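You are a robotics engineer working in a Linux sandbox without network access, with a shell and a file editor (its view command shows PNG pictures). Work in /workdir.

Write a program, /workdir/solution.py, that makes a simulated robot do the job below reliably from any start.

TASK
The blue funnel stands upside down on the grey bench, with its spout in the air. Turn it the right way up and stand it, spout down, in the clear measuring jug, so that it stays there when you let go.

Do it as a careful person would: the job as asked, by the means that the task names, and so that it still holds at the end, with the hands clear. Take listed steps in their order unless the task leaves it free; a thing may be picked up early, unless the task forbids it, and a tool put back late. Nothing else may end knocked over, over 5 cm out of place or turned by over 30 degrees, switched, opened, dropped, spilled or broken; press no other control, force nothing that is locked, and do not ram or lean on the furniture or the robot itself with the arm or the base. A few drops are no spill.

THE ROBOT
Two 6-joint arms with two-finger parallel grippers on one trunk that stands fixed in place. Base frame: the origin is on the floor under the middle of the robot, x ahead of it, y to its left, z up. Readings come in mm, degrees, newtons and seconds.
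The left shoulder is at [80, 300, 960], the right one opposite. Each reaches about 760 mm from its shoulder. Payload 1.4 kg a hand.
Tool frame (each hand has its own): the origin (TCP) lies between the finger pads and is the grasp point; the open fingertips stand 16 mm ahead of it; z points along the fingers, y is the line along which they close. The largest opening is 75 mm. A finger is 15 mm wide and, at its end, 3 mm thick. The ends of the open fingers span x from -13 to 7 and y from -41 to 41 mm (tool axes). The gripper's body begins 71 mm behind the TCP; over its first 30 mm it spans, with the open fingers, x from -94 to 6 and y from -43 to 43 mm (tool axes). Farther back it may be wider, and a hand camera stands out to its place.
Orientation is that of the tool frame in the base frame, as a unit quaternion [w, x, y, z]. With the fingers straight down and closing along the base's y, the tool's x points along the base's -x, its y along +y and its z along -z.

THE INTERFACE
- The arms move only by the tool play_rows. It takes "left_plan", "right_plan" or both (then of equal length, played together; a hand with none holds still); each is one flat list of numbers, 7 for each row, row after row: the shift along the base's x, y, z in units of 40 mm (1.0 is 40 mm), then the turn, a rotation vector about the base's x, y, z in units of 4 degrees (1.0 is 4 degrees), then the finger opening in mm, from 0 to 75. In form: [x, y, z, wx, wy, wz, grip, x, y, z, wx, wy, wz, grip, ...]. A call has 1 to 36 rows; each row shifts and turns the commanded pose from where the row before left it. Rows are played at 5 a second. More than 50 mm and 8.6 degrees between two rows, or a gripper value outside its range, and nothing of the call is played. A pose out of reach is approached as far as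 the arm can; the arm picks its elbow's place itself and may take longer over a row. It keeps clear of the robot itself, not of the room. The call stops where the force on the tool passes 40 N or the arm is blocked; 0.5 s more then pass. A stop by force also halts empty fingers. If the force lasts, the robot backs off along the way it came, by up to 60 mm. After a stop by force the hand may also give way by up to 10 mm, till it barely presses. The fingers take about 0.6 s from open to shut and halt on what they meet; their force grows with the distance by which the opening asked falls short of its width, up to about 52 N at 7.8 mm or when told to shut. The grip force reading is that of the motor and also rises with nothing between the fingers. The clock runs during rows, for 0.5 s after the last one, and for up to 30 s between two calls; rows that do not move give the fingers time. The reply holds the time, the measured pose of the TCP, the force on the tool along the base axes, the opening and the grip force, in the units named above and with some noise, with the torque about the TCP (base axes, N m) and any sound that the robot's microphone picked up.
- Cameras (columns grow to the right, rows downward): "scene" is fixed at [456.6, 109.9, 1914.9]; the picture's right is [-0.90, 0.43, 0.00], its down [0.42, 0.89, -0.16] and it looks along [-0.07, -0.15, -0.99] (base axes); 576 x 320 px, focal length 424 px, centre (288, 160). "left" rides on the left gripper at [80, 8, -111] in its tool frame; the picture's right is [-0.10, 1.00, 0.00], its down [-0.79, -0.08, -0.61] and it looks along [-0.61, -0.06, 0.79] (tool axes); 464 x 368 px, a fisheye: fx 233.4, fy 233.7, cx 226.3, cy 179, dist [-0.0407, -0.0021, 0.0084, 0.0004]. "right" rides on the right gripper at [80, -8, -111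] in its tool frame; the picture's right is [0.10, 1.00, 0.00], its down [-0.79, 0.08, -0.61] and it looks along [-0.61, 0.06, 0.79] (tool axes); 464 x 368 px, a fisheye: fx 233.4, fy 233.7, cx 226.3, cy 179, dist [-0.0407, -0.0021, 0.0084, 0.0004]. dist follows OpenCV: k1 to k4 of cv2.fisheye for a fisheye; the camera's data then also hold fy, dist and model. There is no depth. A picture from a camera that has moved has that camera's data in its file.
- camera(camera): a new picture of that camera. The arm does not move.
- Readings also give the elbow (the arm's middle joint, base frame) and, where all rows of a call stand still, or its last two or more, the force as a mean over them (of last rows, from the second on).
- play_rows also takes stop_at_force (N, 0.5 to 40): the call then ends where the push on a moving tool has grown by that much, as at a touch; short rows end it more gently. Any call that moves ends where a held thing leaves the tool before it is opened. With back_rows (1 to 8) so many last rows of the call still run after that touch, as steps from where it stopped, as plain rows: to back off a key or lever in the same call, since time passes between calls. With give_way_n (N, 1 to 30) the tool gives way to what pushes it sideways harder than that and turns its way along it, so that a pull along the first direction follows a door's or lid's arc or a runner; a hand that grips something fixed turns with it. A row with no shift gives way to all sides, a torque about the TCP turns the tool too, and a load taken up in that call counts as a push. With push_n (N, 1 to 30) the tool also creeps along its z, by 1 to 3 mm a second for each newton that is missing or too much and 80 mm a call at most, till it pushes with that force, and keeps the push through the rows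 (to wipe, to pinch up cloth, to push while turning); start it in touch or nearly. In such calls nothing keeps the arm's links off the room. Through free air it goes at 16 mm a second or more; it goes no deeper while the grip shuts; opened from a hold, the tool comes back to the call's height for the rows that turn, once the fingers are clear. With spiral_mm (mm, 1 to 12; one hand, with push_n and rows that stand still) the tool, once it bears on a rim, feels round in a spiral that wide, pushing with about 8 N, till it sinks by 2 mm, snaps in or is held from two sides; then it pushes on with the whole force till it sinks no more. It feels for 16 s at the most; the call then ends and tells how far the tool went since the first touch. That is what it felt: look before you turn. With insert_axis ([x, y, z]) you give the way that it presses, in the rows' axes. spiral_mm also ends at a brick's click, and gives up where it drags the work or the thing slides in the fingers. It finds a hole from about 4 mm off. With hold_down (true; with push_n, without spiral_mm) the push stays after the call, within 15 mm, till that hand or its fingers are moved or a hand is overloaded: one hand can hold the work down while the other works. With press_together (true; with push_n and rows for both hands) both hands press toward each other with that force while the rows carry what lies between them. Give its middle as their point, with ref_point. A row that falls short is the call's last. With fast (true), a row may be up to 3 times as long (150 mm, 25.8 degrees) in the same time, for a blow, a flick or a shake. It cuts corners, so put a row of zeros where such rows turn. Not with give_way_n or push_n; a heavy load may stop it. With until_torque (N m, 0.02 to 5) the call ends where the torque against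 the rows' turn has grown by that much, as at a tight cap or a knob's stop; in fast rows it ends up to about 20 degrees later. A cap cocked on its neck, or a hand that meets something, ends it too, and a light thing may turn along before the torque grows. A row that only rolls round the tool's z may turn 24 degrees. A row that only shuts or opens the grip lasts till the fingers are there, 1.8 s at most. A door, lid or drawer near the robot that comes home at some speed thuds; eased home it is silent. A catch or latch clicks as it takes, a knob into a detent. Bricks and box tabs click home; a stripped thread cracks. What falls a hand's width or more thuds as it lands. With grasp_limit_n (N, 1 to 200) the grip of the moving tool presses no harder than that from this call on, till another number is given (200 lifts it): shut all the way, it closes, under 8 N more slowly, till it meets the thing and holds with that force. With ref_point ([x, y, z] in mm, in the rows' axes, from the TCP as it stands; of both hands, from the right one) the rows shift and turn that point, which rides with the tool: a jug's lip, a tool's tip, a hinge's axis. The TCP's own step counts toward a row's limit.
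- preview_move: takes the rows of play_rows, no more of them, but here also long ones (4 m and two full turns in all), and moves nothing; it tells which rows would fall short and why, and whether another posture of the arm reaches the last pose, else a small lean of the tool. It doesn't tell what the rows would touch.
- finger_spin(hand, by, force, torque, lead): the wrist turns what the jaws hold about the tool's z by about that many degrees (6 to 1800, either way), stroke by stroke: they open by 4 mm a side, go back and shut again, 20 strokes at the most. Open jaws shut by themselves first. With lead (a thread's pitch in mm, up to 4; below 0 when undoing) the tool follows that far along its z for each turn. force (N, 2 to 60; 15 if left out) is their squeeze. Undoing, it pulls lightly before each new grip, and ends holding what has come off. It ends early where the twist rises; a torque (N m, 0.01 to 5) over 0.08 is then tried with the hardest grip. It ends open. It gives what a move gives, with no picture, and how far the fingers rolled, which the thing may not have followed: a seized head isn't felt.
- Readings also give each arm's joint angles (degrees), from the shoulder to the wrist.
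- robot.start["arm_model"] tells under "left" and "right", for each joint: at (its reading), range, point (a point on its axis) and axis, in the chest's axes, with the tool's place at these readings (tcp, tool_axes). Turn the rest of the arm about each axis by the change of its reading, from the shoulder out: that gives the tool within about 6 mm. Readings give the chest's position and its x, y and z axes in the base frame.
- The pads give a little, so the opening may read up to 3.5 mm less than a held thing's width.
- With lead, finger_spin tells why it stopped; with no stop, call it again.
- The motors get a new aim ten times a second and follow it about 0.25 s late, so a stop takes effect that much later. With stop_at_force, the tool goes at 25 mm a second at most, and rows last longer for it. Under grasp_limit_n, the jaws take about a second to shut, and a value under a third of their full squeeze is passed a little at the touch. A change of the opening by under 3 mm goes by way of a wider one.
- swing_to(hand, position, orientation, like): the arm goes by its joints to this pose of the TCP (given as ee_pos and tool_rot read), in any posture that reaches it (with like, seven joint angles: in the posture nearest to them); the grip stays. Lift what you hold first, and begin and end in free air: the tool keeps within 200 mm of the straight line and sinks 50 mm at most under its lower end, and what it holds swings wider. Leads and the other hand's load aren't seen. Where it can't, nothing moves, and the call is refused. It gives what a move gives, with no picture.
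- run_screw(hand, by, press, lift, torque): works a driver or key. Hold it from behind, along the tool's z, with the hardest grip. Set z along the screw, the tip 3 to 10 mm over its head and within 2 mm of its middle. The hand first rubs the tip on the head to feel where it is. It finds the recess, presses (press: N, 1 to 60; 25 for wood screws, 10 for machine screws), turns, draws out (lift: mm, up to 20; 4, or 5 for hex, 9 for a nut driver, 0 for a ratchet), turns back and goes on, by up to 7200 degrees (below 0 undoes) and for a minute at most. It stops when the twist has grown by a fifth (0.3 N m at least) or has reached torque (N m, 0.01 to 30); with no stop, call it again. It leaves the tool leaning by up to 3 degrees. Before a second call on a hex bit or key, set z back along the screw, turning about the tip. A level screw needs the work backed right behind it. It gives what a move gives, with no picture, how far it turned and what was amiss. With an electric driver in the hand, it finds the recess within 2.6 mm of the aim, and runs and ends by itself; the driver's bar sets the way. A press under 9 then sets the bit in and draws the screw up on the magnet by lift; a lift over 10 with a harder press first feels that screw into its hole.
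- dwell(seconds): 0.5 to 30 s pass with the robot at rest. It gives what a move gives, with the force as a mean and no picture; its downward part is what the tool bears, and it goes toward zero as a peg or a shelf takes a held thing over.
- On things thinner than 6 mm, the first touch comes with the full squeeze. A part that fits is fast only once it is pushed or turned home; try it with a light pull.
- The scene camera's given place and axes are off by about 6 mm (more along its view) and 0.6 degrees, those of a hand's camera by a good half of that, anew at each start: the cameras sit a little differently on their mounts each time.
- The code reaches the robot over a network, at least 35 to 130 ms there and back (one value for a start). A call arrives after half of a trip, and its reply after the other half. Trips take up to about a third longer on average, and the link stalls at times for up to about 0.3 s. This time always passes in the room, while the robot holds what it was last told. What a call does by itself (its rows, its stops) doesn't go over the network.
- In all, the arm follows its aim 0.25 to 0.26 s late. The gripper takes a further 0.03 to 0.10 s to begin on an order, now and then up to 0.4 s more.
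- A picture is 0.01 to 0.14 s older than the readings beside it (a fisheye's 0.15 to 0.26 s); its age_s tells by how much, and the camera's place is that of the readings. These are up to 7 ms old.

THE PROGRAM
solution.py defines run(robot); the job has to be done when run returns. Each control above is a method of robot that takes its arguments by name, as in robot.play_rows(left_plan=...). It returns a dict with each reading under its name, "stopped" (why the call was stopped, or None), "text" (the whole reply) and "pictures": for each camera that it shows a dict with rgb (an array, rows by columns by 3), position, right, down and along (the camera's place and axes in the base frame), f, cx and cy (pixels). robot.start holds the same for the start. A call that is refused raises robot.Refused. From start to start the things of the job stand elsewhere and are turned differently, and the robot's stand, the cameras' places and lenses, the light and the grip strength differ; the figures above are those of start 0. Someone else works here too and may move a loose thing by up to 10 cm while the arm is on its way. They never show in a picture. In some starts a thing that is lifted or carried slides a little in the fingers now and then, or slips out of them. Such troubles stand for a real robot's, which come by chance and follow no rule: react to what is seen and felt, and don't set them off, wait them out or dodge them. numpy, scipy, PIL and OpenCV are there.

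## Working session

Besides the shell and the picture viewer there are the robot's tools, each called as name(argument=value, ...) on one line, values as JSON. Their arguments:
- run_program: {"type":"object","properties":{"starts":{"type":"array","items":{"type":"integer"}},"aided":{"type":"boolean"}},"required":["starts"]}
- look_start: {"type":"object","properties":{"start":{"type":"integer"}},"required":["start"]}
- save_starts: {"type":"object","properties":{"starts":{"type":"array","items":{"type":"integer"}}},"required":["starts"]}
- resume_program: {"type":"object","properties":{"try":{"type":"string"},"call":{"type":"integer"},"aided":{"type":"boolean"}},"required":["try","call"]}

Start 0 reads:
time: 0.0
left_ee_pos: [399.0, 301.4, 885.1]
left_tool_rot: [0.005, 0.003, 1.0, 0.004]
left_contact_force: [0.1, -0.1, 0.0]
left_moment: [0.06, -0.02, 0.01]
left_opening: 75.0
left_finger_force: 0.1
left_joint angles: [0.0, 26.7, 0.0, 93.3, 59.5, 90.4, -0.3]
left_elbow: [198.0, 300.0, 1195.9]
right_ee_pos: [396.9, -299.1, 884.3]
right_tool_rot: [-0.001, -0.002, 1.0, 0.004]
right_contact_force: [-1.3, -0.2, 0.5]
right_moment: [-0.01, 0.06, 0.03]
right_opening: 75.0
right_finger_force: 0.2
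right_joint angles: [0.0, 26.8, 0.0, 93.3, 60.0, 89.6, -0.2]
right_elbow: [198.9, -300.0, 1196.0]
chest position: [0.2, -0.1, 960.0]
chest axes: [[1.0, 0.0, 0.0], [0.0, 1.0, 0.0], [0.0, 0.0, 1.0]]
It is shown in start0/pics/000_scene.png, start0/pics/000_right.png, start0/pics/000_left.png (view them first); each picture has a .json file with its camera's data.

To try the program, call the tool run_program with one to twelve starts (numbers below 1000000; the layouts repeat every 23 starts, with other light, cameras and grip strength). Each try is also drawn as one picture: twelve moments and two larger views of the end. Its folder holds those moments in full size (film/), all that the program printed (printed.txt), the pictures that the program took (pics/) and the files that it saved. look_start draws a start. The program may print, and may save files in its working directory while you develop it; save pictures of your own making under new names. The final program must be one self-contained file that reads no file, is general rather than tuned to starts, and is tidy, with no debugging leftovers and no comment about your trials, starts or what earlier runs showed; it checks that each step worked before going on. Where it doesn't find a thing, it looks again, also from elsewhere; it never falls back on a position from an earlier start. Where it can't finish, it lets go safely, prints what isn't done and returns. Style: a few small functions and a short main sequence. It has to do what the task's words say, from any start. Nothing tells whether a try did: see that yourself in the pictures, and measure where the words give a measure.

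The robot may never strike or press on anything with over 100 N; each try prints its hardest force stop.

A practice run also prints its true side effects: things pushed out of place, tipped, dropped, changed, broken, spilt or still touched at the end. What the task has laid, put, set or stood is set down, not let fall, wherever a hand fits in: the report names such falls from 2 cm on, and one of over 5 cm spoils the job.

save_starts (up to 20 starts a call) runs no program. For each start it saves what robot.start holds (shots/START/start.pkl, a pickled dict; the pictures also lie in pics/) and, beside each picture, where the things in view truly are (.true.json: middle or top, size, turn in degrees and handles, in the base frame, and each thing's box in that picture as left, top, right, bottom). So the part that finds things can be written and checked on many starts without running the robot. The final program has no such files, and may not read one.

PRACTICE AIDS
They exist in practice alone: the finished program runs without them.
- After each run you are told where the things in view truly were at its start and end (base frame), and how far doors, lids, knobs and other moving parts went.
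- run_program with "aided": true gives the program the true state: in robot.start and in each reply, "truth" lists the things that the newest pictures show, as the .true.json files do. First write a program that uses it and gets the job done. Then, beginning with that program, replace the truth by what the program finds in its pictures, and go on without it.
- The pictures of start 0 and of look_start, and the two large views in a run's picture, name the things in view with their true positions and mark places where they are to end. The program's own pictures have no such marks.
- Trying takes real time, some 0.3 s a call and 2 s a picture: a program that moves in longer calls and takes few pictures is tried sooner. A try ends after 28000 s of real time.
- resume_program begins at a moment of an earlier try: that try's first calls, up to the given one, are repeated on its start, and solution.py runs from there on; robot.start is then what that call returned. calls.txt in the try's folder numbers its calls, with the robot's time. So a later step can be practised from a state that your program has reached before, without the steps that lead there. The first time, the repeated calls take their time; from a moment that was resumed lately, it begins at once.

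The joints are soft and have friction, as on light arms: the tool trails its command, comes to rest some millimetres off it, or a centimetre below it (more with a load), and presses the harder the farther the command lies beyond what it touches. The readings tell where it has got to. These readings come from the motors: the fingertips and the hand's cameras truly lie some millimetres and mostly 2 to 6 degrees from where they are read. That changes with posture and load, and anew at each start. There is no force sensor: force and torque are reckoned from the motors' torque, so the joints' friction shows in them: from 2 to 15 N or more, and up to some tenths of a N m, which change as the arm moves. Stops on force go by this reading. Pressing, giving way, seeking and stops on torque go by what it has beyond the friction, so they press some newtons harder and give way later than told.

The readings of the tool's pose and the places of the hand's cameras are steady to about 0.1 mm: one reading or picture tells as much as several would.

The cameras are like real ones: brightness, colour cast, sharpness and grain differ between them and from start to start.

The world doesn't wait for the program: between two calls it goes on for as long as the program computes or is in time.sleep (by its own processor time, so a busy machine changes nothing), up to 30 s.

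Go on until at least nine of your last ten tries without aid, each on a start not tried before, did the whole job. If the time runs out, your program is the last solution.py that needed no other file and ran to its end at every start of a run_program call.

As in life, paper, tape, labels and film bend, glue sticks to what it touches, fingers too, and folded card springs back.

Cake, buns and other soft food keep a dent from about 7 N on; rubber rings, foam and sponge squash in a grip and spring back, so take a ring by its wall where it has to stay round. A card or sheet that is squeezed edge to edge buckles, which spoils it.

```bash
cd /workdir; ls -laR . | head -50; cat start0/pics/*.json; nproc; python3 -V; pip list 2>/dev/null
```

```text
.:
total 16
drwxr-xr-x  4 agent agent 4096 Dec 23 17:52 .
drwxr-xr-x 22 root  root  4096 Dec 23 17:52 ..
drwxr-xr-x  2 agent agent 4096 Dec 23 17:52 pics
drwxr-xr-x  3 agent agent 4096 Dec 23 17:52 start0

./pics:
total 8
drwxr-xr-x 2 agent agent 4096 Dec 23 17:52 .
drwxr-xr-x 4 agent agent 4096 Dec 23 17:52 ..

./start0:
total 12
drwxr-xr-x 3 agent agent 4096 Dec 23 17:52 .
drwxr-xr-x 4 agent agent 4096 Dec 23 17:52 ..
drwxr-xr-x 2 agent agent 4096 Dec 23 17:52 pics

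./start0/pics:
total 684
drwxr-xr-x 2 agent agent   4096 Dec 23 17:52 .
drwxr-xr-x 3 agent agent   4096 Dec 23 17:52 ..
-rw-r--r-- 1 agent agent    268 Jan  1  1970 000_left.json
-rw-r--r-- 1 agent agent 186502 Jan  1  1970 000_left.png
-rw-r--r-- 1 agent agent    268 Jan  1  1970 000_right.json
-rw-r--r-- 1 agent agent 218634 Jan  1  1970 000_right.png
-rw-r--r-- 1 agent agent    196 Jan  1  1970 000_scene.json
-rw-r--r-- 1 agent agent 267913 Jan  1  1970 000_scene.png
{"position": [317.2, 309.4, 995.7], "right": [0.1026, 0.9946, 0.008], "down": [0.78, -0.0855, 0.62], "along": [0.6173, -0.0574, -0.7846], "f": 233.4, "cx": 226.3, "cy": 179.0, "fy": 233.7, "dist": [-0.0407, -0.0021, 0.0084, 0.0004], "model": "fisheye", "age_s": 0.257}{"position": [316.0, -308.7, 994.7], "right": [-0.1, 0.995, 0.008], "down": [0.7871, 0.0742, 0.6124], "along": [0.6087, 0.0675, -0.7905], "f": 233.4, "cx": 226.3, "cy": 179.0, "fy": 233.7, "dist": [-0.0407, -0.0021, 0.0084, 0.0004], "model": "fisheye", "age_s": 0.166}{"position": [456.6, 109.9, 1914.9], "right": [-0.9037, 0.4282, 0.0], "down": [0.4224, 0.8915, -0.1639], "along": [-0.0702, -0.1481, -0.9865], "f": 423.6, "cx": 288.0, "cy": 160.0, "age_s": 0.076}2
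Python 3.13.15
```

View /workdir/start0/pics/000_scene.png

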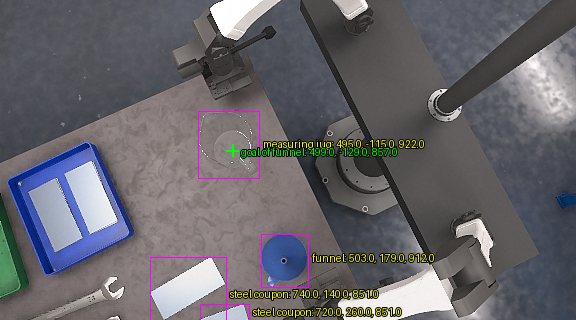

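View /workdir/start0/pics/000_right.png

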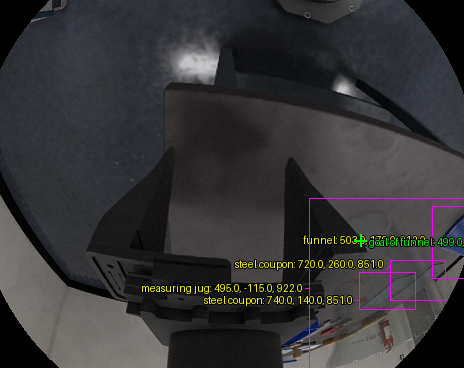

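View /workdir/start0/pics/000_left.png

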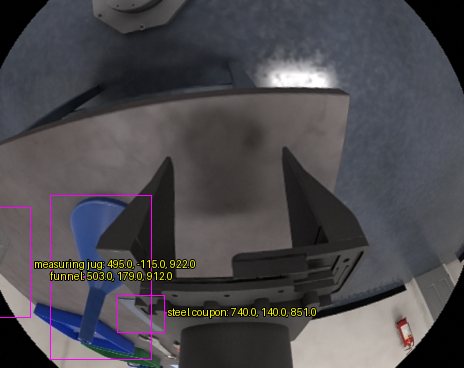

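save_starts(starts=[0,1,2,3,4,5,6,7,8,9,10,11,12,13,14,15,16,17,18,19])

```text
shots/0: start.pkl, pics/000_scene.true.json, pics/000_right.true.json, pics/000_left.true.json
shots/1: start.pkl, pics/000_scene.true.json, pics/000_right.true.json, pics/000_left.true.json
shots/2: start.pkl, pics/000_scene.true.json, pics/000_right.true.json, pics/000_left.true.json
shots/3: start.pkl, pics/000_scene.true.json, pics/000_right.true.json, pics/000_left.true.json
shots/4: start.pkl, pics/000_scene.true.json, pics/000_right.true.json, pics/000_left.true.json
shots/5: start.pkl, pics/000_scene.true.json, pics/000_right.true.json, pics/000_left.true.json
shots/6: start.pkl, pics/000_scene.true.json, pics/000_right.true.json, pics/000_left.true.json
shots/7: start.pkl, pics/000_scene.true.json, pics/000_right.true.json, pics/000_left.true.json
shots/8: start.pkl, pics/000_scene.true.json, pics/000_right.true.json, pics/000_left.true.json
shots/9: start.pkl, pics/000_scene.true.json, pics/000_right.true.json, pics/000_left.true.json
shots/10: start.pkl, pics/000_scene.true.json, pics/000_right.true.json, pics/000_left.true.json
shots/11: start.pkl, pics/000_scene.true.json, pics/000_right.true.json, pics/000_left.true.json
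shots/12: start.pkl, pics/000_scene.true.json, pics/000_right.true.json, pics/000_left.true.json
shots/13: start.pkl, pics/000_scene.true.json, pics/000_right.true.json, pics/000_left.true.json
shots/14: start.pkl, pics/000_scene.true.json, pics/000_right.true.json, pics/000_left.true.json
shots/15: start.pkl, pics/000_scene.true.json, pics/000_right.true.json, pics/000_left.true.json
shots/16: start.pkl, pics/000_scene.true.json, pics/000_right.true.json, pics/000_left.true.json
shots/17: start.pkl, pics/000_scene.true.json, pics/000_right.true.json, pics/000_left.true.json
shots/18: start.pkl, pics/000_scene.true.json, pics/000_right.true.json, pics/000_left.true.json
shots/19: start.pkl, pics/000_scene.true.json, pics/000_right.true.json, pics/000_left.true.json
```

save_starts(starts=[20,21,22,23,24,25,26,27,28,29,30,31,32,33,34,35,36,37,38,39])

```text
shots/20: start.pkl, pics/000_scene.true.json, pics/000_right.true.json, pics/000_left.true.json
shots/21: start.pkl, pics/000_scene.true.json, pics/000_right.true.json, pics/000_left.true.json
shots/22: start.pkl, pics/000_scene.true.json, pics/000_right.true.json, pics/000_left.true.json
shots/23: start.pkl, pics/000_scene.true.json, pics/000_right.true.json, pics/000_left.true.json
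shots/24: start.pkl, pics/000_scene.true.json, pics/000_right.true.json, pics/000_left.true.json
shots/25: start.pkl, pics/000_scene.true.json, pics/000_right.true.json, pics/000_left.true.json
shots/26: start.pkl, pics/000_scene.true.json, pics/000_right.true.json, pics/000_left.true.json
shots/27: start.pkl, pics/000_scene.true.json, pics/000_right.true.json, pics/000_left.true.json
shots/28: start.pkl, pics/000_scene.true.json, pics/000_right.true.json, pics/000_left.true.json
shots/29: start.pkl, pics/000_scene.true.json, pics/000_right.true.json, pics/000_left.true.json
shots/30: start.pkl, pics/000_scene.true.json, pics/000_right.true.json, pics/000_left.true.json
shots/31: start.pkl, pics/000_scene.true.json, pics/000_right.true.json, pics/000_left.true.json
shots/32: start.pkl, pics/000_scene.true.json, pics/000_right.true.json, pics/000_left.true.json
shots/33: start.pkl, pics/000_scene.true.json, pics/000_right.true.json, pics/000_left.true.json
shots/34: start.pkl, pics/000_scene.true.json, pics/000_right.true.json, pics/000_left.true.json
shots/35: start.pkl, pics/000_scene.true.json, pics/000_right.true.json, pics/000_left.true.json
shots/36: start.pkl, pics/000_scene.true.json, pics/000_right.true.json, pics/000_left.true.json
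shots/37: start.pkl, pics/000_scene.true.json, pics/000_right.true.json, pics/000_left.true.json
shots/38: start.pkl, pics/000_scene.true.json, pics/000_right.true.json, pics/000_left.true.json
shots/39: start.pkl, pics/000_scene.true.json, pics/000_right.true.json, pics/000_left.true.json
```

```bash
cd /workdir; ls shots/0 shots/0/pics; cat shots/0/pics/*.true.json; python3 -c "
import pickle,pprint
s=pickle.load(open('shots/0/start.pkl','rb'))
for k,v in s.items():
    if k=='pictures':
        for c,p in v.items(): print(c,{a:(b.shape if hasattr(b,'shape') else b) for a,b in p.items()})
    else: print(k,':',v)
"; python3 -c "import cv2,numpy,scipy;print(cv2.__version__,numpy.__version__,scipy.__version__)"; python3 -c "import matplotlib"; python3 -c "import torch"; python3 -c "import sklearn"; which gcc g++; free -g
```

```text
shots/0:
pics
start.pkl

shots/0/pics:
000_left.json
000_left.png
000_left.true.json
000_right.json
000_right.png
000_right.true.json
000_scene.json
000_scene.png
000_scene.true.json
{"time_s": 0.0, "things": [{"name": "funnel", "centre": [503.0, 179.0, 912.0], "size": [135.0, 115.0, 125.0], "yaw": 37.0, "tilt": 0, "foot_top_z": [850.0, 975.0], "box": [50, 195, 151, 359]}, {"name": "measuring jug", "centre": [495.0, -115.0, 922.0], "size": [173.0, 120.0, 145.0], "yaw": 105.0, "tilt": 0, "foot_top_z": [850.0, 995.0], "handles": [[474.0, -37.0, 930.0]], "box": [-28, 207, 30, 317]}, {"name": "steel coupon", "centre": [720.0, 260.0, 851.0], "size": [170.0, 75.0, 3.0], "yaw": 174.0, "tilt": 0, "foot_top_z": [850.0, 853.0]}, {"name": "steel coupon", "centre": [740.0, 140.0, 851.0], "size": [170.0, 75.0, 3.0], "yaw": -175.0, "tilt": 0, "foot_top_z": [850.0, 853.0], "box": [117, 295, 164, 332]}]}{"time_s": 0.0, "things": [{"name": "funnel", "centre":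 [503.0, 179.0, 912.0], "size": [135.0, 115.0, 125.0], "yaw": 37.0, "tilt": 0, "foot_top_z": [850.0, 975.0], "box": [432, 206, 480, 278]}, {"name": "measuring jug", "centre": [495.0, -115.0, 922.0], "size": [173.0, 120.0, 145.0], "yaw": 105.0, "tilt": 0, "foot_top_z": [850.0, 995.0], "handles": [[474.0, -37.0, 930.0]], "box": [309, 198, 473, 374]}, {"name": "steel coupon", "centre": [720.0, 260.0, 851.0], "size": [170.0, 75.0, 3.0], "yaw": 174.0, "tilt": 0, "foot_top_z": [850.0, 853.0], "box": [390, 260, 445, 300]}, {"name": "steel coupon", "centre": [740.0, 140.0, 851.0], "size": [170.0, 75.0, 3.0], "yaw": -175.0, "tilt": 0, "foot_top_z": [850.0, 853.0], "box": [359, 272, 415, 309]}]}{"time_s": 0.0, "things": [{"name": "funnel", "centre": [503.0, 179.0, 912.0], "size": [135.0, 115.0, 125.0], "yaw": 37.0, "tilt": 0, "foot_top_z": [850.0, 975.0], "box": [261, 234, 308, 287]}, {"name": "measuring jug", "centre": [495.0, -115.0, 922.0], "size": [173.0, 120.0, 145.0], "yaw": 105.0, "tilt": 0, "foot_top_z": [850.0, 995.0], "handles": [[474.0, -37.0, 930.0]], "box": [198, 111, 259, 178]}, {"name": "steel coupon", "centre": [720.0, 260.0, 851.0], "size": [170.0, 75.0, 3.0], "yaw": 174.0, "tilt": 0, "foot_top_z": [850.0, 853.0], "box": [200, 304, 249, 320]}, {"name": "steel coupon", "centre": [740.0, 140.0, 851.0], "size": [170.0, 75.0, 3.0], "yaw": -175.0, "tilt": 0, "foot_top_z": [850.0, 853.0], "box": [150, 257, 226, 320]}]}stopped : None
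text : time: 0.0
left_ee_pos: [399.0, 301.4, 885.1]
left_tool_rot: [0.005, 0.003, 1.0, 0.004]
left_contact_force: [0.1, -0.1, 0.0]
left_moment: [0.06, -0.02, 0.01]
left_opening: 75.0
left_finger_force: 0.1
left_joint angles: [0.0, 26.7, 0.0, 93.3, 59.5, 90.4, -0.3]
left_elbow: [198.0, 300.0, 1195.9]
right_ee_pos: [396.9, -299.1, 884.3]
right_tool_rot: [-0.001, -0.002, 1.0, 0.004]
right_contact_force: [-1.3, -0.2, 0.5]
right_moment: [-0.01, 0.06, 0.03]
right_opening: 75.0
right_finger_force: 0.2
right_joint angles: [0.0, 26.8, 0.0, 93.3, 60.0, 89.6, -0.2]
right_elbow: [198.9, -300.0, 1196.0]
chest position: [0.2, -0.1, 960.0]
chest axes: [[1.0, 0.0, 0.0], [0.0, 1.0, 0.0], [0.0, 0.0, 1.0]]
time : 0.0
left_ee_pos : [399.0, 301.4, 885.1]
left_tool_rot : [0.005, 0.003, 1.0, 0.004]
left_contact_force : [0.1, -0.1, 0.0]
left_moment : [0.06, -0.02, 0.01]
left_opening : 75.0
left_finger_force : 0.1
left_joint angles : [0.0, 26.7, 0.0, 93.3, 59.5, 90.4, -0.3]
left_elbow : [198.0, 300.0, 1195.9]
right_ee_pos : [396.9, -299.1, 884.3]
right_tool_rot : [-0.001, -0.002, 1.0, 0.004]
right_contact_force : [-1.3, -0.2, 0.5]
right_moment : [-0.01, 0.06, 0.03]
right_opening : 75.0
right_finger_force : 0.2
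right_joint angles : [0.0, 26.8, 0.0, 93.3, 60.0, 89.6, -0.2]
right_elbow : [198.9, -300.0, 1196.0]
chest position : [0.2, -0.1, 960.0]
chest axes : [[1.0, 0.0, 0.0], [0.0, 1.0, 0.0], [0.0, 0.0, 1.0]]
scene {'position': (3,), 'right': (3,), 'down': (3,), 'along': (3,), 'f': 423.6, 'cx': 288.0, 'cy': 160.0, 'age_s': 0.076, 'rgb': (320, 576, 3)}
right {'position': (3,), 'right': (3,), 'down': (3,), 'along': (3,), 'f': 233.4, 'cx': 226.3, 'cy': 179.0, 'fy': 233.7, 'dist': (4,), 'model': 'fisheye', 'age_s': 0.166, 'rgb': (368, 464, 3)}
left {'position': (3,), 'right': (3,), 'down': (3,), 'along': (3,), 'f': 233.4, 'cx': 226.3, 'cy': 179.0, 'fy': 233.7, 'dist': (4,), 'model': 'fisheye', 'age_s': 0.257, 'rgb': (368, 464, 3)}
arm_model : {'left': {'at': [-0.01, 26.66, 0.0, 93.27, 59.51, 90.36, -0.29], 'range': [[-148.0, 173.0], [-88.0, 118.0], [0.0, 0.0], [2.0, 175.0], [-88.0, 88.0], [2.0, 178.0], [-118.0, 118.0]], 'point': [[60.0, 300.0, -40.9], [80.0, 300.0, 0.0], [80.0, 300.0, 0.0], [198.4, 300.0, 235.9], [440.7, 300.0, 165.7], [480.9, 300.1, 92.1], [441.8, 300.3, 56.4]], 'axis': [[0.0, 0.0, -1.0], [-0.0002, 1.0, 0.0], [0.0, 0.0, 0.0], [-0.0002, 1.0, 0.0], [-0.0002, 1.0, 0.0], [1.0, 0.0002, 0.0097], [-0.0097, -0.0064, 0.9999]], 'slides': [False, False, False, False, False, False, False], 'tcp': [399.0, 301.3, -75.0], 'tool_axes': [[-0.9999, 0.0049, -0.0097], [0.0048, 1.0, 0.0064], [0.0097, 0.0064, -0.9999]]}, 'right': {'at': [-0.04, 26.82, 0.0, 93.28, 59.98, 89.57, -0.22], 'range': [[-148.0, 173.0], [-88.0, 118.0], [0.0, 0.0], [2.0, 175.0], [-88.0, 88.0], [2.0, 178.0], [-118.0, 118.0]], 'point': [[60.0, -300.0, -40.9], [80.0, -300.0, 0.0], [80.0, -300.0, 0.0], [199.1, -300.1, 235.6], [441.2, -300.3, 164.6], [480.6, -300.3, 90.6], [441.0, -300.0, 55.3]], 'axis': [[0.0, 0.0, 1.0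], [0.0007, 1.0, 0.0], [0.0, 0.0, 0.0], [0.0007, 1.0, 0.0], [0.0007, 1.0, 0.0], [-1.0, 0.0007, 0.0015], [-0.0015, 0.0075, -1.0]], 'slides': [False, False, False, False, False, False, False], 'tcp': [396.8, -299.2, -75.6], 'tool_axes': [[-1.0, -0.0032, 0.0015], [-0.0032, 1.0, 0.0075], [-0.0015, 0.0075, -1.0]]}}
4.12.0 2.3.5 1.16.1
               total        used        free      shared  buff/cache   available
Mem:               3           0           3           0           0           3
Swap:              0           0           0Traceback (most recent call last):
  File "<string>", line 1, in <module>
    import matplotlib
ModuleNotFoundError: No module named 'matplotlib'
Traceback (most recent call last):
  File "<string>", line 1, in <module>
    import torch
ModuleNotFoundError: No module named 'torch'
Traceback (most recent call last):
  File "<string>", line 1, in <module>
    import sklearn
ModuleNotFoundError: No module named 'sklearn'
which: no gcc in (/usr/local/sbin:/usr/local/bin:/usr/sbin:/usr/bin:/sbin:/bin)
which: no g++ in (/usr/local/sbin:/usr/local/bin:/usr/sbin:/usr/bin:/sbin:/bin)
```

```bash
cd /workdir; cat > t1.py <<'E'
import json,pickle,numpy as np,cv2
for s in range(40):
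    T={}
    for c in ['scene','left','right']:
        for t in json.load(open(f'shots/{s}/pics/000_{c}.true.json'))['things']:
            T.setdefault(t['name']+(str(t['centre']) if t['name'] not in('funnel','measuring jug') else ''),t)
    st=pickle.load(open(f'shots/{s}/start.pkl','rb'))
    f=T['funnel'];j=T['measuring jug']
    print(s,'F',f['centre'],f['size'],f['yaw'],f['foot_top_z'],'J',j['centre'],j['size'],j['yaw'],j['handles'],st['left_ee_pos'],st['chest position'], len(T), st['pictures']['scene']['position'])
ims=[]
for s in range(24):
    st=pickle.load(open(f'shots/{s}/start.pkl','rb'))
    im=st['pictures']['scene']['rgb'][:,:,::-1].copy()
    cv2.putText(im,str(s),(5,20),0,0.7,(0,255,255),2)
    ims.append(im)
for k in range(2):
    cv2.imwrite(f'pics/sheet{k}.png',np.vstack([np.hstack(ims[k*12+r*3:k*12+r*3+3]) for r in range(4)]))
E
python3 t1.py
```

```text
0 F [503.0, 179.0, 912.0] [135.0, 115.0, 125.0] 37.0 [850.0, 975.0] J [495.0, -115.0, 922.0] [173.0, 120.0, 145.0] 105.0 [[474.0, -37.0, 930.0]] [399.0, 301.4, 885.1] [0.2, -0.1, 960.0] 4 [ 456.6  109.9 1914.9]
1 F [477.0, 156.0, 912.0] [135.0, 115.0, 125.0] -135.0 [850.0, 975.0] J [698.0, -158.0, 922.0] [173.0, 120.0, 145.0] 52.0 [[748.0, -95.0, 930.0]] [397.3, 300.9, 885.0] [0.0, 0.1, 959.8] 4 [ 324.6 -142.6 1917.2]
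2 F [506.0, 248.0, 912.0] [135.0, 115.0, 125.0] -86.0 [850.0, 975.0] J [444.0, -25.0, 922.0] [173.0, 120.0, 145.0] -145.0 [[378.0, -71.0, 930.0]] [397.4, 298.4, 885.4] [0.1, 0.0, 959.9] 5 [ 228.   164.3 1899.2]
3 F [639.0, 123.0, 912.0] [135.0, 115.0, 125.0] -143.0 [850.0, 975.0] J [633.0, -128.0, 922.0] [173.0, 120.0, 145.0] -67.0 [[664.0, -203.0, 930.0]] [397.4, 301.9, 885.1] [0.0, -0.1, 960.0] 3 [ 335.7  -98.1 1920.6]
4 F [501.0, 182.0, 912.0] [135.0, 115.0, 125.0] 86.0 [850.0, 975.0] J [513.0, -194.0, 922.0] [173.0, 120.0, 145.0] -155.0 [[440.0, -228.0, 930.0]] [398.0, 300.4, 885.6] [0.1, 0.1, 959.8] 4 [ 444.1 -239.1 1908.2]
5 F [482.0, 192.0, 912.0] [135.0, 115.0, 125.0] -69.0 [850.0, 975.0] J [586.0, -126.0, 922.0] [173.0, 120.0, 145.0] -153.0 [[514.0, -162.0, 930.0]] [397.3, 297.7, 886.5] [-0.0, 0.0, 959.9] 4 [ 322.3 -143.7 1903.5]
6 F [444.0, 95.0, 912.0] [135.0, 115.0, 125.0] -73.0 [850.0, 975.0] J [513.0, -315.0, 922.0] [173.0, 120.0, 145.0] -49.0 [[565.0, -376.0, 930.0]] [397.7, 302.7, 884.7] [0.0, -0.1, 960.1] 5 [  56.6  -84.5 1908.2]
7 F [536.0, 56.0, 912.0] [135.0, 115.0, 125.0] -115.0 [850.0, 975.0] J [551.0, -161.0, 922.0] [173.0, 120.0, 145.0] 78.0 [[568.0, -82.0, 930.0]] [396.7, 300.8, 886.0] [0.0, -0.0, 960.0] 4 [ 606.9   86.3 1909.5]
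8 F [549.0, 213.0, 912.0] [135.0, 115.0, 125.0] 165.0 [850.0, 975.0] J [609.0, -168.0, 922.0] [173.0, 120.0, 145.0] -4.0 [[689.0, -174.0, 930.0]] [397.1, 303.0, 885.6] [0.1, 0.0, 960.2] 5 [ 217.2  106.  1881. ]
9 F [528.0, 173.0, 912.0] [135.0, 115.0, 125.0] -89.0 [850.0, 975.0] J [519.0, -101.0, 922.0] [173.0, 120.0, 145.0] 170.0 [[439.0, -88.0, 930.0]] [393.9, 297.4, 891.5] [0.2, 0.2, 959.9] 4 [ 294.1  -49.4 1910.4]
10 F [565.0, 234.0, 912.0] [135.0, 115.0, 125.0] -75.0 [850.0, 975.0] J [516.0, -73.0, 922.0] [173.0, 120.0, 145.0] 154.0 [[444.0, -37.0, 930.0]] [397.9, 300.2, 885.6] [0.2, 0.1, 960.1] 4 [ 274.   -97.3 1905.3]
11 F [635.0, 116.0, 912.0] [135.0, 115.0, 125.0] -103.0 [850.0, 975.0] J [615.0, -170.0, 922.0] [173.0, 120.0, 145.0] -176.0 [[535.0, -176.0, 930.0]] [397.1, 298.1, 884.9] [-0.1, -0.1, 960.0] 3 [ 307.5  -27.9 1915.9]
12 F [572.0, 82.0, 912.0] [135.0, 115.0, 125.0] -108.0 [850.0, 975.0] J [675.0, -136.0, 922.0] [173.0, 120.0, 145.0] 166.0 [[597.0, -117.0, 930.0]] [398.2, 299.5, 885.1] [-0.0, -0.0, 960.0] 4 [ 3.0580e+02 -1.4000e+00  1.9084e+03]
13 F [453.0, 36.0, 912.0] [135.0, 115.0, 125.0] 75.0 [850.0, 975.0] J [472.0, -235.0, 922.0] [173.0, 120.0, 145.0] 113.0 [[441.0, -161.0, 930.0]] [396.2, 303.0, 884.7] [-0.0, -0.1, 960.0] 5 [ 511.2   22.1 1927.6]
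14 F [466.0, 174.0, 912.0] [135.0, 115.0, 125.0] 127.0 [850.0, 975.0] J [507.0, -84.0, 922.0] [173.0, 120.0, 145.0] -90.0 [[507.0, -164.0, 930.0]] [398.1, 299.1, 885.0] [-0.0, 0.1, 960.0] 4 [ 210.1 -178.  1881.8]
15 F [520.0, 178.0, 912.0] [135.0, 115.0, 125.0] -138.0 [850.0, 975.0] J [450.0, -137.0, 922.0] [173.0, 120.0, 145.0] -49.0 [[503.0, -197.0, 930.0]] [398.5, 299.7, 885.4] [-0.1, 0.2, 960.2] 5 [ 193.8 -151.9 1882.3]
16 F [499.0, 128.0, 912.0] [135.0, 115.0, 125.0] -175.0 [850.0, 975.0] J [574.0, -126.0, 922.0] [173.0, 120.0, 145.0] 11.0 [[653.0, -110.0, 930.0]] [398.2, 300.1, 885.2] [0.0, 0.0, 959.9] 5 [ 193.9   62.6 1879.5]
17 F [480.0, 209.0, 912.0] [135.0, 115.0, 125.0] -56.0 [850.0, 975.0] J [469.0, -148.0, 922.0] [173.0, 120.0, 145.0] 129.0 [[418.0, -85.0, 930.0]] [398.2, 300.5, 885.7] [-0.2, 0.1, 960.0] 4 [ 128.3   53.  1875.6]
18 F [465.0, 202.0, 912.0] [135.0, 115.0, 125.0] -69.0 [850.0, 975.0] J [638.0, -166.0, 922.0] [173.0, 120.0, 145.0] 86.0 [[643.0, -86.0, 930.0]] [398.0, 300.8, 886.2] [-0.0, 0.1, 960.1] 4 [ 216.1  -58.9 1888.3]
19 F [488.0, 191.0, 912.0] [135.0, 115.0, 125.0] 12.0 [850.0, 975.0] J [537.0, -209.0, 922.0] [173.0, 120.0, 145.0] -34.0 [[604.0, -254.0, 930.0]] [399.4, 299.4, 885.5] [-0.0, 0.1, 960.1] 4 [ 426.5  137.4 1927.5]
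20 F [522.0, 113.0, 912.0] [135.0, 115.0, 125.0] 168.0 [850.0, 975.0] J [562.0, -78.0, 922.0] [173.0, 120.0, 145.0] -141.0 [[499.0, -129.0, 930.0]] [396.7, 301.1, 885.1] [-0.1, 0.2, 960.0] 5 [ 245.8  184.4 1877.3]
21 F [558.0, 64.0, 912.0] [135.0, 115.0, 125.0] -138.0 [850.0, 975.0] J [555.0, -223.0, 922.0] [173.0, 120.0, 145.0] 75.0 [[576.0, -145.0, 930.0]] [398.2, 297.4, 885.2] [0.0, -0.0, 959.9] 5 [ 266.7  124.3 1914.6]
22 F [502.0, 112.0, 912.0] [135.0, 115.0, 125.0] -111.0 [850.0, 975.0] J [526.0, -246.0, 922.0] [173.0, 120.0, 145.0] -72.0 [[551.0, -322.0, 930.0]] [397.9, 297.9, 885.8] [-0.0, 0.0, 960.0] 4 [2.4180e+02 1.7000e+00 1.9184e+03]
23 F [503.0, 179.0, 912.0] [135.0, 115.0, 125.0] 37.0 [850.0, 975.0] J [495.0, -115.0, 922.0] [173.0, 120.0, 145.0] 105.0 [[474.0, -37.0, 930.0]] [399.2, 299.7, 884.6] [0.0, 0.0, 960.0] 4 [ 345.2 -196.5 1897.1]
24 F [477.0, 156.0, 912.0] [135.0, 115.0, 125.0] -135.0 [850.0, 975.0] J [698.0, -158.0, 922.0] [173.0, 120.0, 145.0] 52.0 [[748.0, -95.0, 930.0]] [397.1, 300.6, 885.3] [-0.1, 0.1, 959.9] 4 [ 188.6   62.6 1883. ]
25 F [506.0, 248.0, 912.0] [135.0, 115.0, 125.0] -86.0 [850.0, 975.0] J [444.0, -25.0, 922.0] [173.0, 120.0, 145.0] -145.0 [[378.0, -71.0, 930.0]] [397.3, 299.3, 884.9] [-0.1, -0.0, 959.9] 4 [ 220.6   60.6 1911.6]
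26 F [639.0, 123.0, 912.0] [135.0, 115.0, 125.0] -143.0 [850.0, 975.0] J [633.0, -128.0, 922.0] [173.0, 120.0, 145.0] -67.0 [[664.0, -203.0, 930.0]] [397.6, 301.9, 884.3] [-0.2, 0.1, 960.1] 3 [ 493.2 -199.  1929.7]
27 F [501.0, 182.0, 912.0] [135.0, 115.0, 125.0] 86.0 [850.0, 975.0] J [513.0, -194.0, 922.0] [173.0, 120.0, 145.0] -155.0 [[440.0, -228.0, 930.0]] [397.9, 299.8, 885.5] [-0.1, 0.1, 959.9] 4 [ 184.3 -178.6 1883.9]
28 F [482.0, 192.0, 912.0] [135.0, 115.0, 125.0] -69.0 [850.0, 975.0] J [586.0, -126.0, 922.0] [173.0, 120.0, 145.0] -153.0 [[514.0, -162.0, 930.0]] [396.7, 301.8, 885.9] [-0.2, 0.0, 960.1] 4 [ 531.2 -216.9 1895.8]
29 F [444.0, 95.0, 912.0] [135.0, 115.0, 125.0] -73.0 [850.0, 975.0] J [513.0, -315.0, 922.0] [173.0, 120.0, 145.0] -49.0 [[565.0, -376.0, 930.0]] [397.3, 302.9, 884.8] [-0.1, -0.1, 960.1] 5 [ 621.3 -316.3 1914.3]
30 F [536.0, 56.0, 912.0] [135.0, 115.0, 125.0] -115.0 [850.0, 975.0] J [551.0, -161.0, 922.0] [173.0, 120.0, 145.0] 78.0 [[568.0, -82.0, 930.0]] [396.8, 300.7, 884.8] [0.1, -0.1, 960.0] 4 [ 430.5 -317.1 1861.1]
31 F [549.0, 213.0, 912.0] [135.0, 115.0, 125.0] 165.0 [850.0, 975.0] J [609.0, -168.0, 922.0] [173.0, 120.0, 145.0] -4.0 [[689.0, -174.0, 930.0]] [397.3, 300.8, 885.4] [0.0, -0.1, 960.2] 4 [ 329.7  -28.9 1918.1]
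32 F [528.0, 173.0, 912.0] [135.0, 115.0, 125.0] -89.0 [850.0, 975.0] J [519.0, -101.0, 922.0] [173.0, 120.0, 145.0] 170.0 [[439.0, -88.0, 930.0]] [393.9, 300.8, 891.5] [0.1, 0.0, 960.0] 4 [ 223.7    8.9 1896.1]
33 F [565.0, 234.0, 912.0] [135.0, 115.0, 125.0] -75.0 [850.0, 975.0] J [516.0, -73.0, 922.0] [173.0, 120.0, 145.0] 154.0 [[444.0, -37.0, 930.0]] [398.1, 300.5, 885.8] [0.0, 0.1, 960.0] 4 [ 163.6  -93.7 1866.8]
34 F [635.0, 116.0, 912.0] [135.0, 115.0, 125.0] -103.0 [850.0, 975.0] J [615.0, -170.0, 922.0] [173.0, 120.0, 145.0] -176.0 [[535.0, -176.0, 930.0]] [397.0, 299.8, 884.3] [0.1, 0.0, 960.0] 3 [ 283.    91.4 1903.4]
35 F [572.0, 82.0, 912.0] [135.0, 115.0, 125.0] -108.0 [850.0, 975.0] J [675.0, -136.0, 922.0] [173.0, 120.0, 145.0] 166.0 [[597.0, -117.0, 930.0]] [398.1, 299.7, 886.4] [-0.2, -0.0, 960.0] 4 [ 222.3  -25.5 1885. ]
36 F [453.0, 36.0, 912.0] [135.0, 115.0, 125.0] 75.0 [850.0, 975.0] J [472.0, -235.0, 922.0] [173.0, 120.0, 145.0] 113.0 [[441.0, -161.0, 930.0]] [396.5, 300.5, 884.8] [-0.0, -0.2, 959.9] 4 [  79.7 -435.2 1749.7]
37 F [466.0, 174.0, 912.0] [135.0, 115.0, 125.0] 127.0 [850.0, 975.0] J [507.0, -84.0, 922.0] [173.0, 120.0, 145.0] -90.0 [[507.0, -164.0, 930.0]] [398.1, 303.4, 884.6] [-0.1, -0.0, 959.9] 5 [ 194.2   59.1 1895.8]
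38 F [520.0, 178.0, 912.0] [135.0, 115.0, 125.0] -138.0 [850.0, 975.0] J [450.0, -137.0, 922.0] [173.0, 120.0, 145.0] -49.0 [[503.0, -197.0, 930.0]] [398.3, 299.7, 885.0] [0.0, -0.0, 960.1] 5 [ 256.   -55.1 1908.4]
39 F [499.0, 128.0, 912.0] [135.0, 115.0, 125.0] -175.0 [850.0, 975.0] J [574.0, -126.0, 922.0] [173.0, 120.0, 145.0] 11.0 [[653.0, -110.0, 930.0]] [398.3, 300.1, 885.6] [-0.0, 0.0, 960.0] 4 [ 237.7  -23.6 1895.4]
```

View /workdir/pics/sheet0.png

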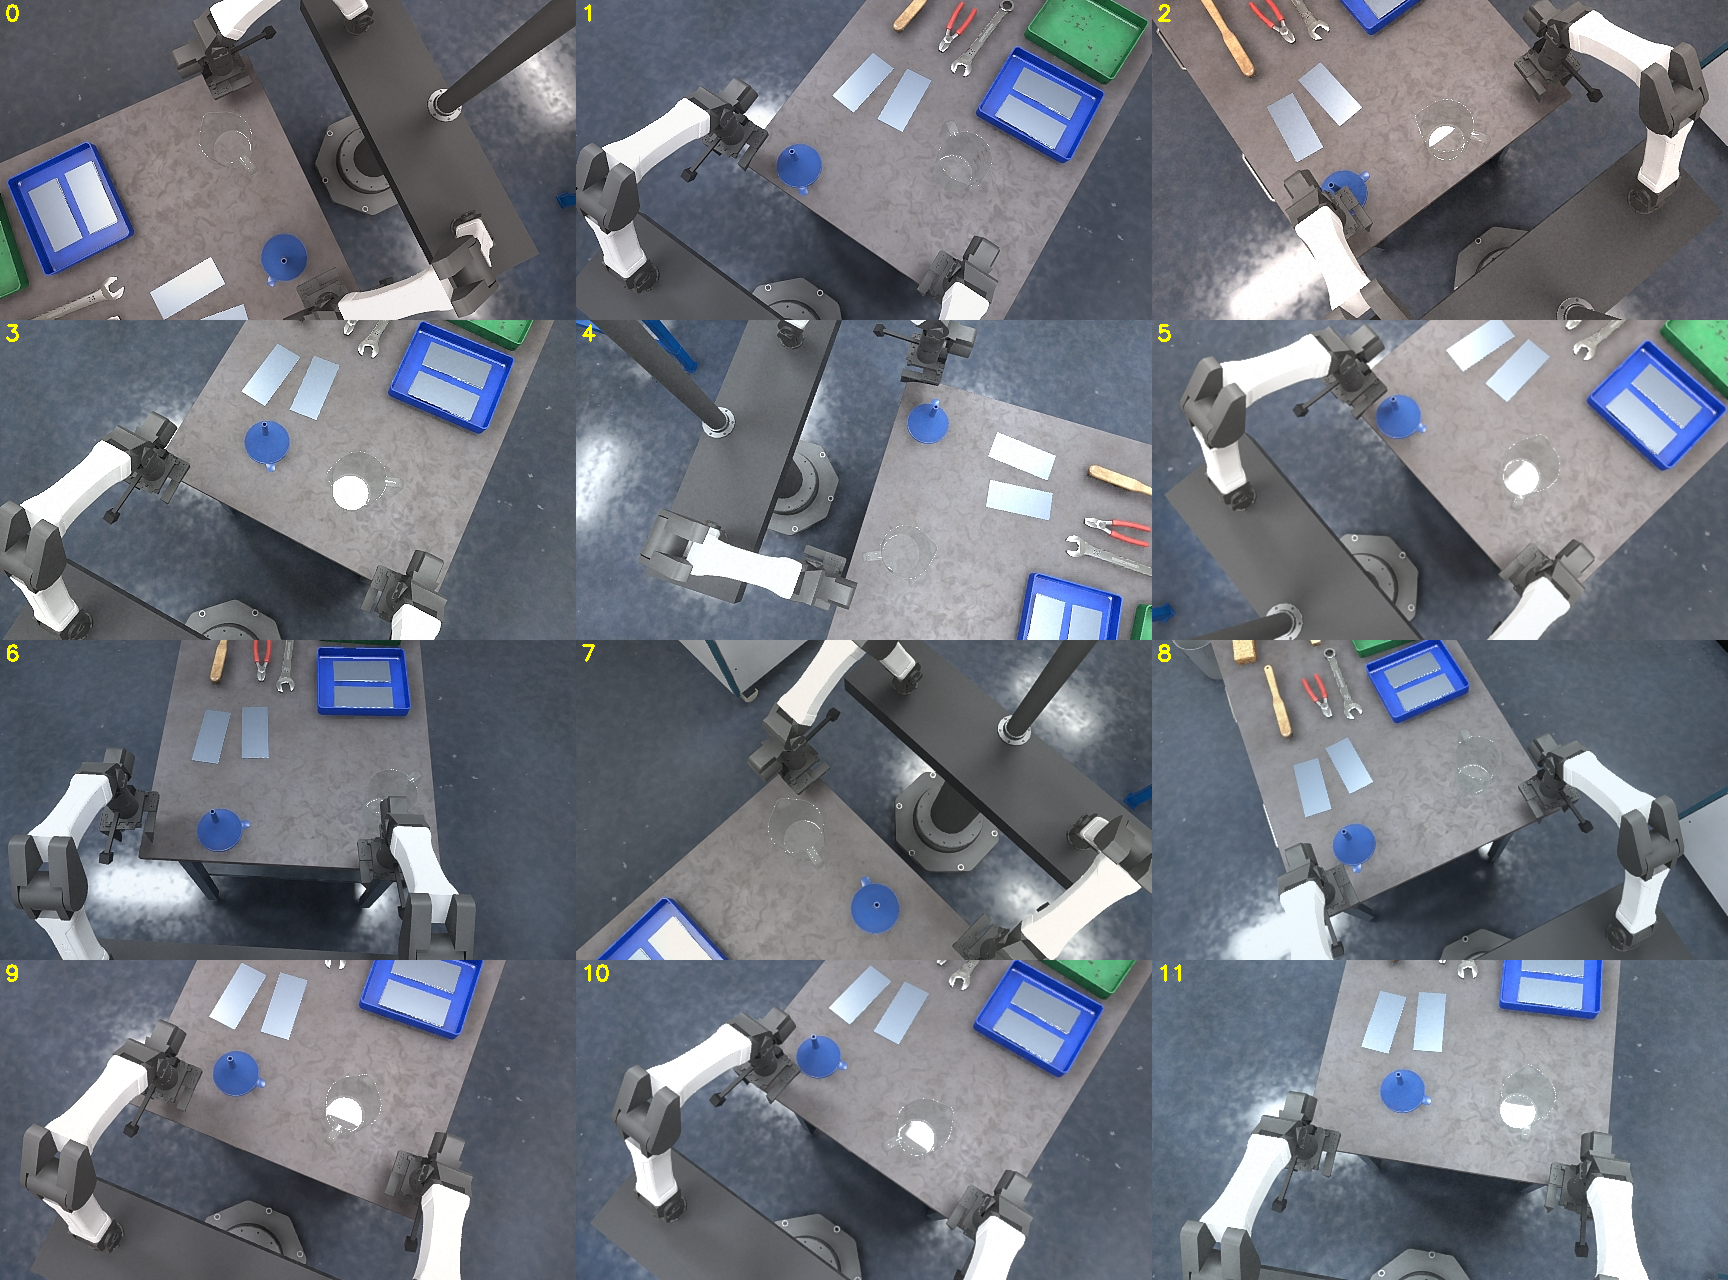

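View /workdir/pics/sheet1.png

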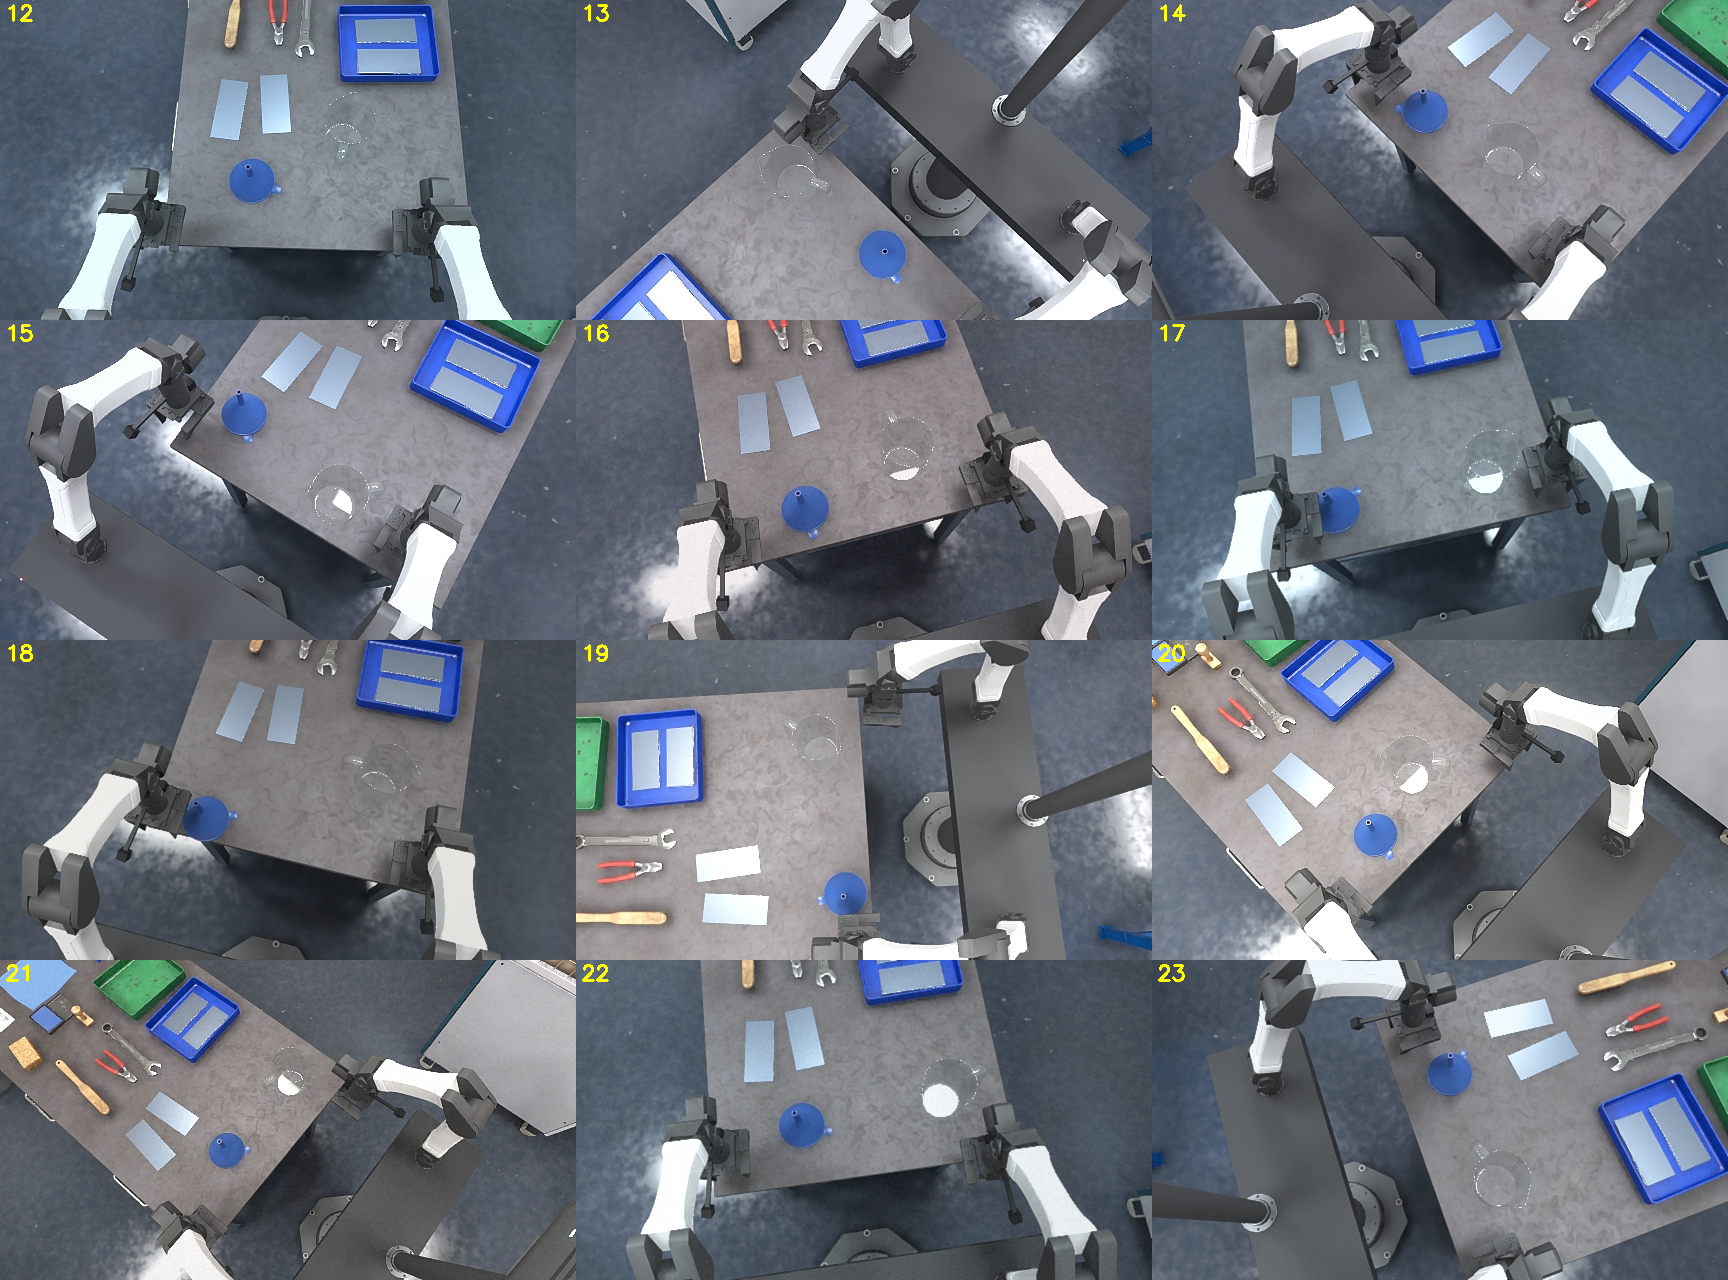

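```bash
cd /workdir; cat > t2.py <<'E'
import json,pickle,numpy as np,cv2
def box(s,c,n):
    for t in json.load(open(f'shots/{s}/pics/000_{c}.true.json'))['things']:
        if t['name']==n: return t.get('box')
rows=[]
for n in ['measuring jug']:
  ims=[]
  for s in range(40):
    st=pickle.load(open(f'shots/{s}/start.pkl','rb'))
    im=st['pictures']['scene']['rgb'][:,:,::-1].copy()
    b=box(s,'scene',n); c=((b[0]+b[2])/2,(b[1]+b[3])/2)
    p=cv2.getRectSubPix(im,(100,100),(int(c[0])+.5,int(c[1])+.5))
    p=cv2.resize(p,(220,220),interpolation=cv2.INTER_CUBIC)
    cv2.putText(p,str(s),(5,20),0,0.7,(0,255,255),2)
    ims.append(p)
cv2.imwrite('pics/jugs.png',np.vstack([np.hstack(ims[r*8:r*8+8]) for r in range(5)]))
ims=[]
for s in [0,6,13,17,18,19]:
    st=pickle.load(open(f'shots/{s}/start.pkl','rb'))
    ims.append(np.vstack([st['pictures'][c]['rgb'][::-1,::-1,::-1] for c in ['left','right']]))
cv2.imwrite('pics/hands.png',np.vstack([np.hstack(ims[:3]),np.hstack(ims[3:])]))
E
python3 t2.py
```

```text
(no output)
```

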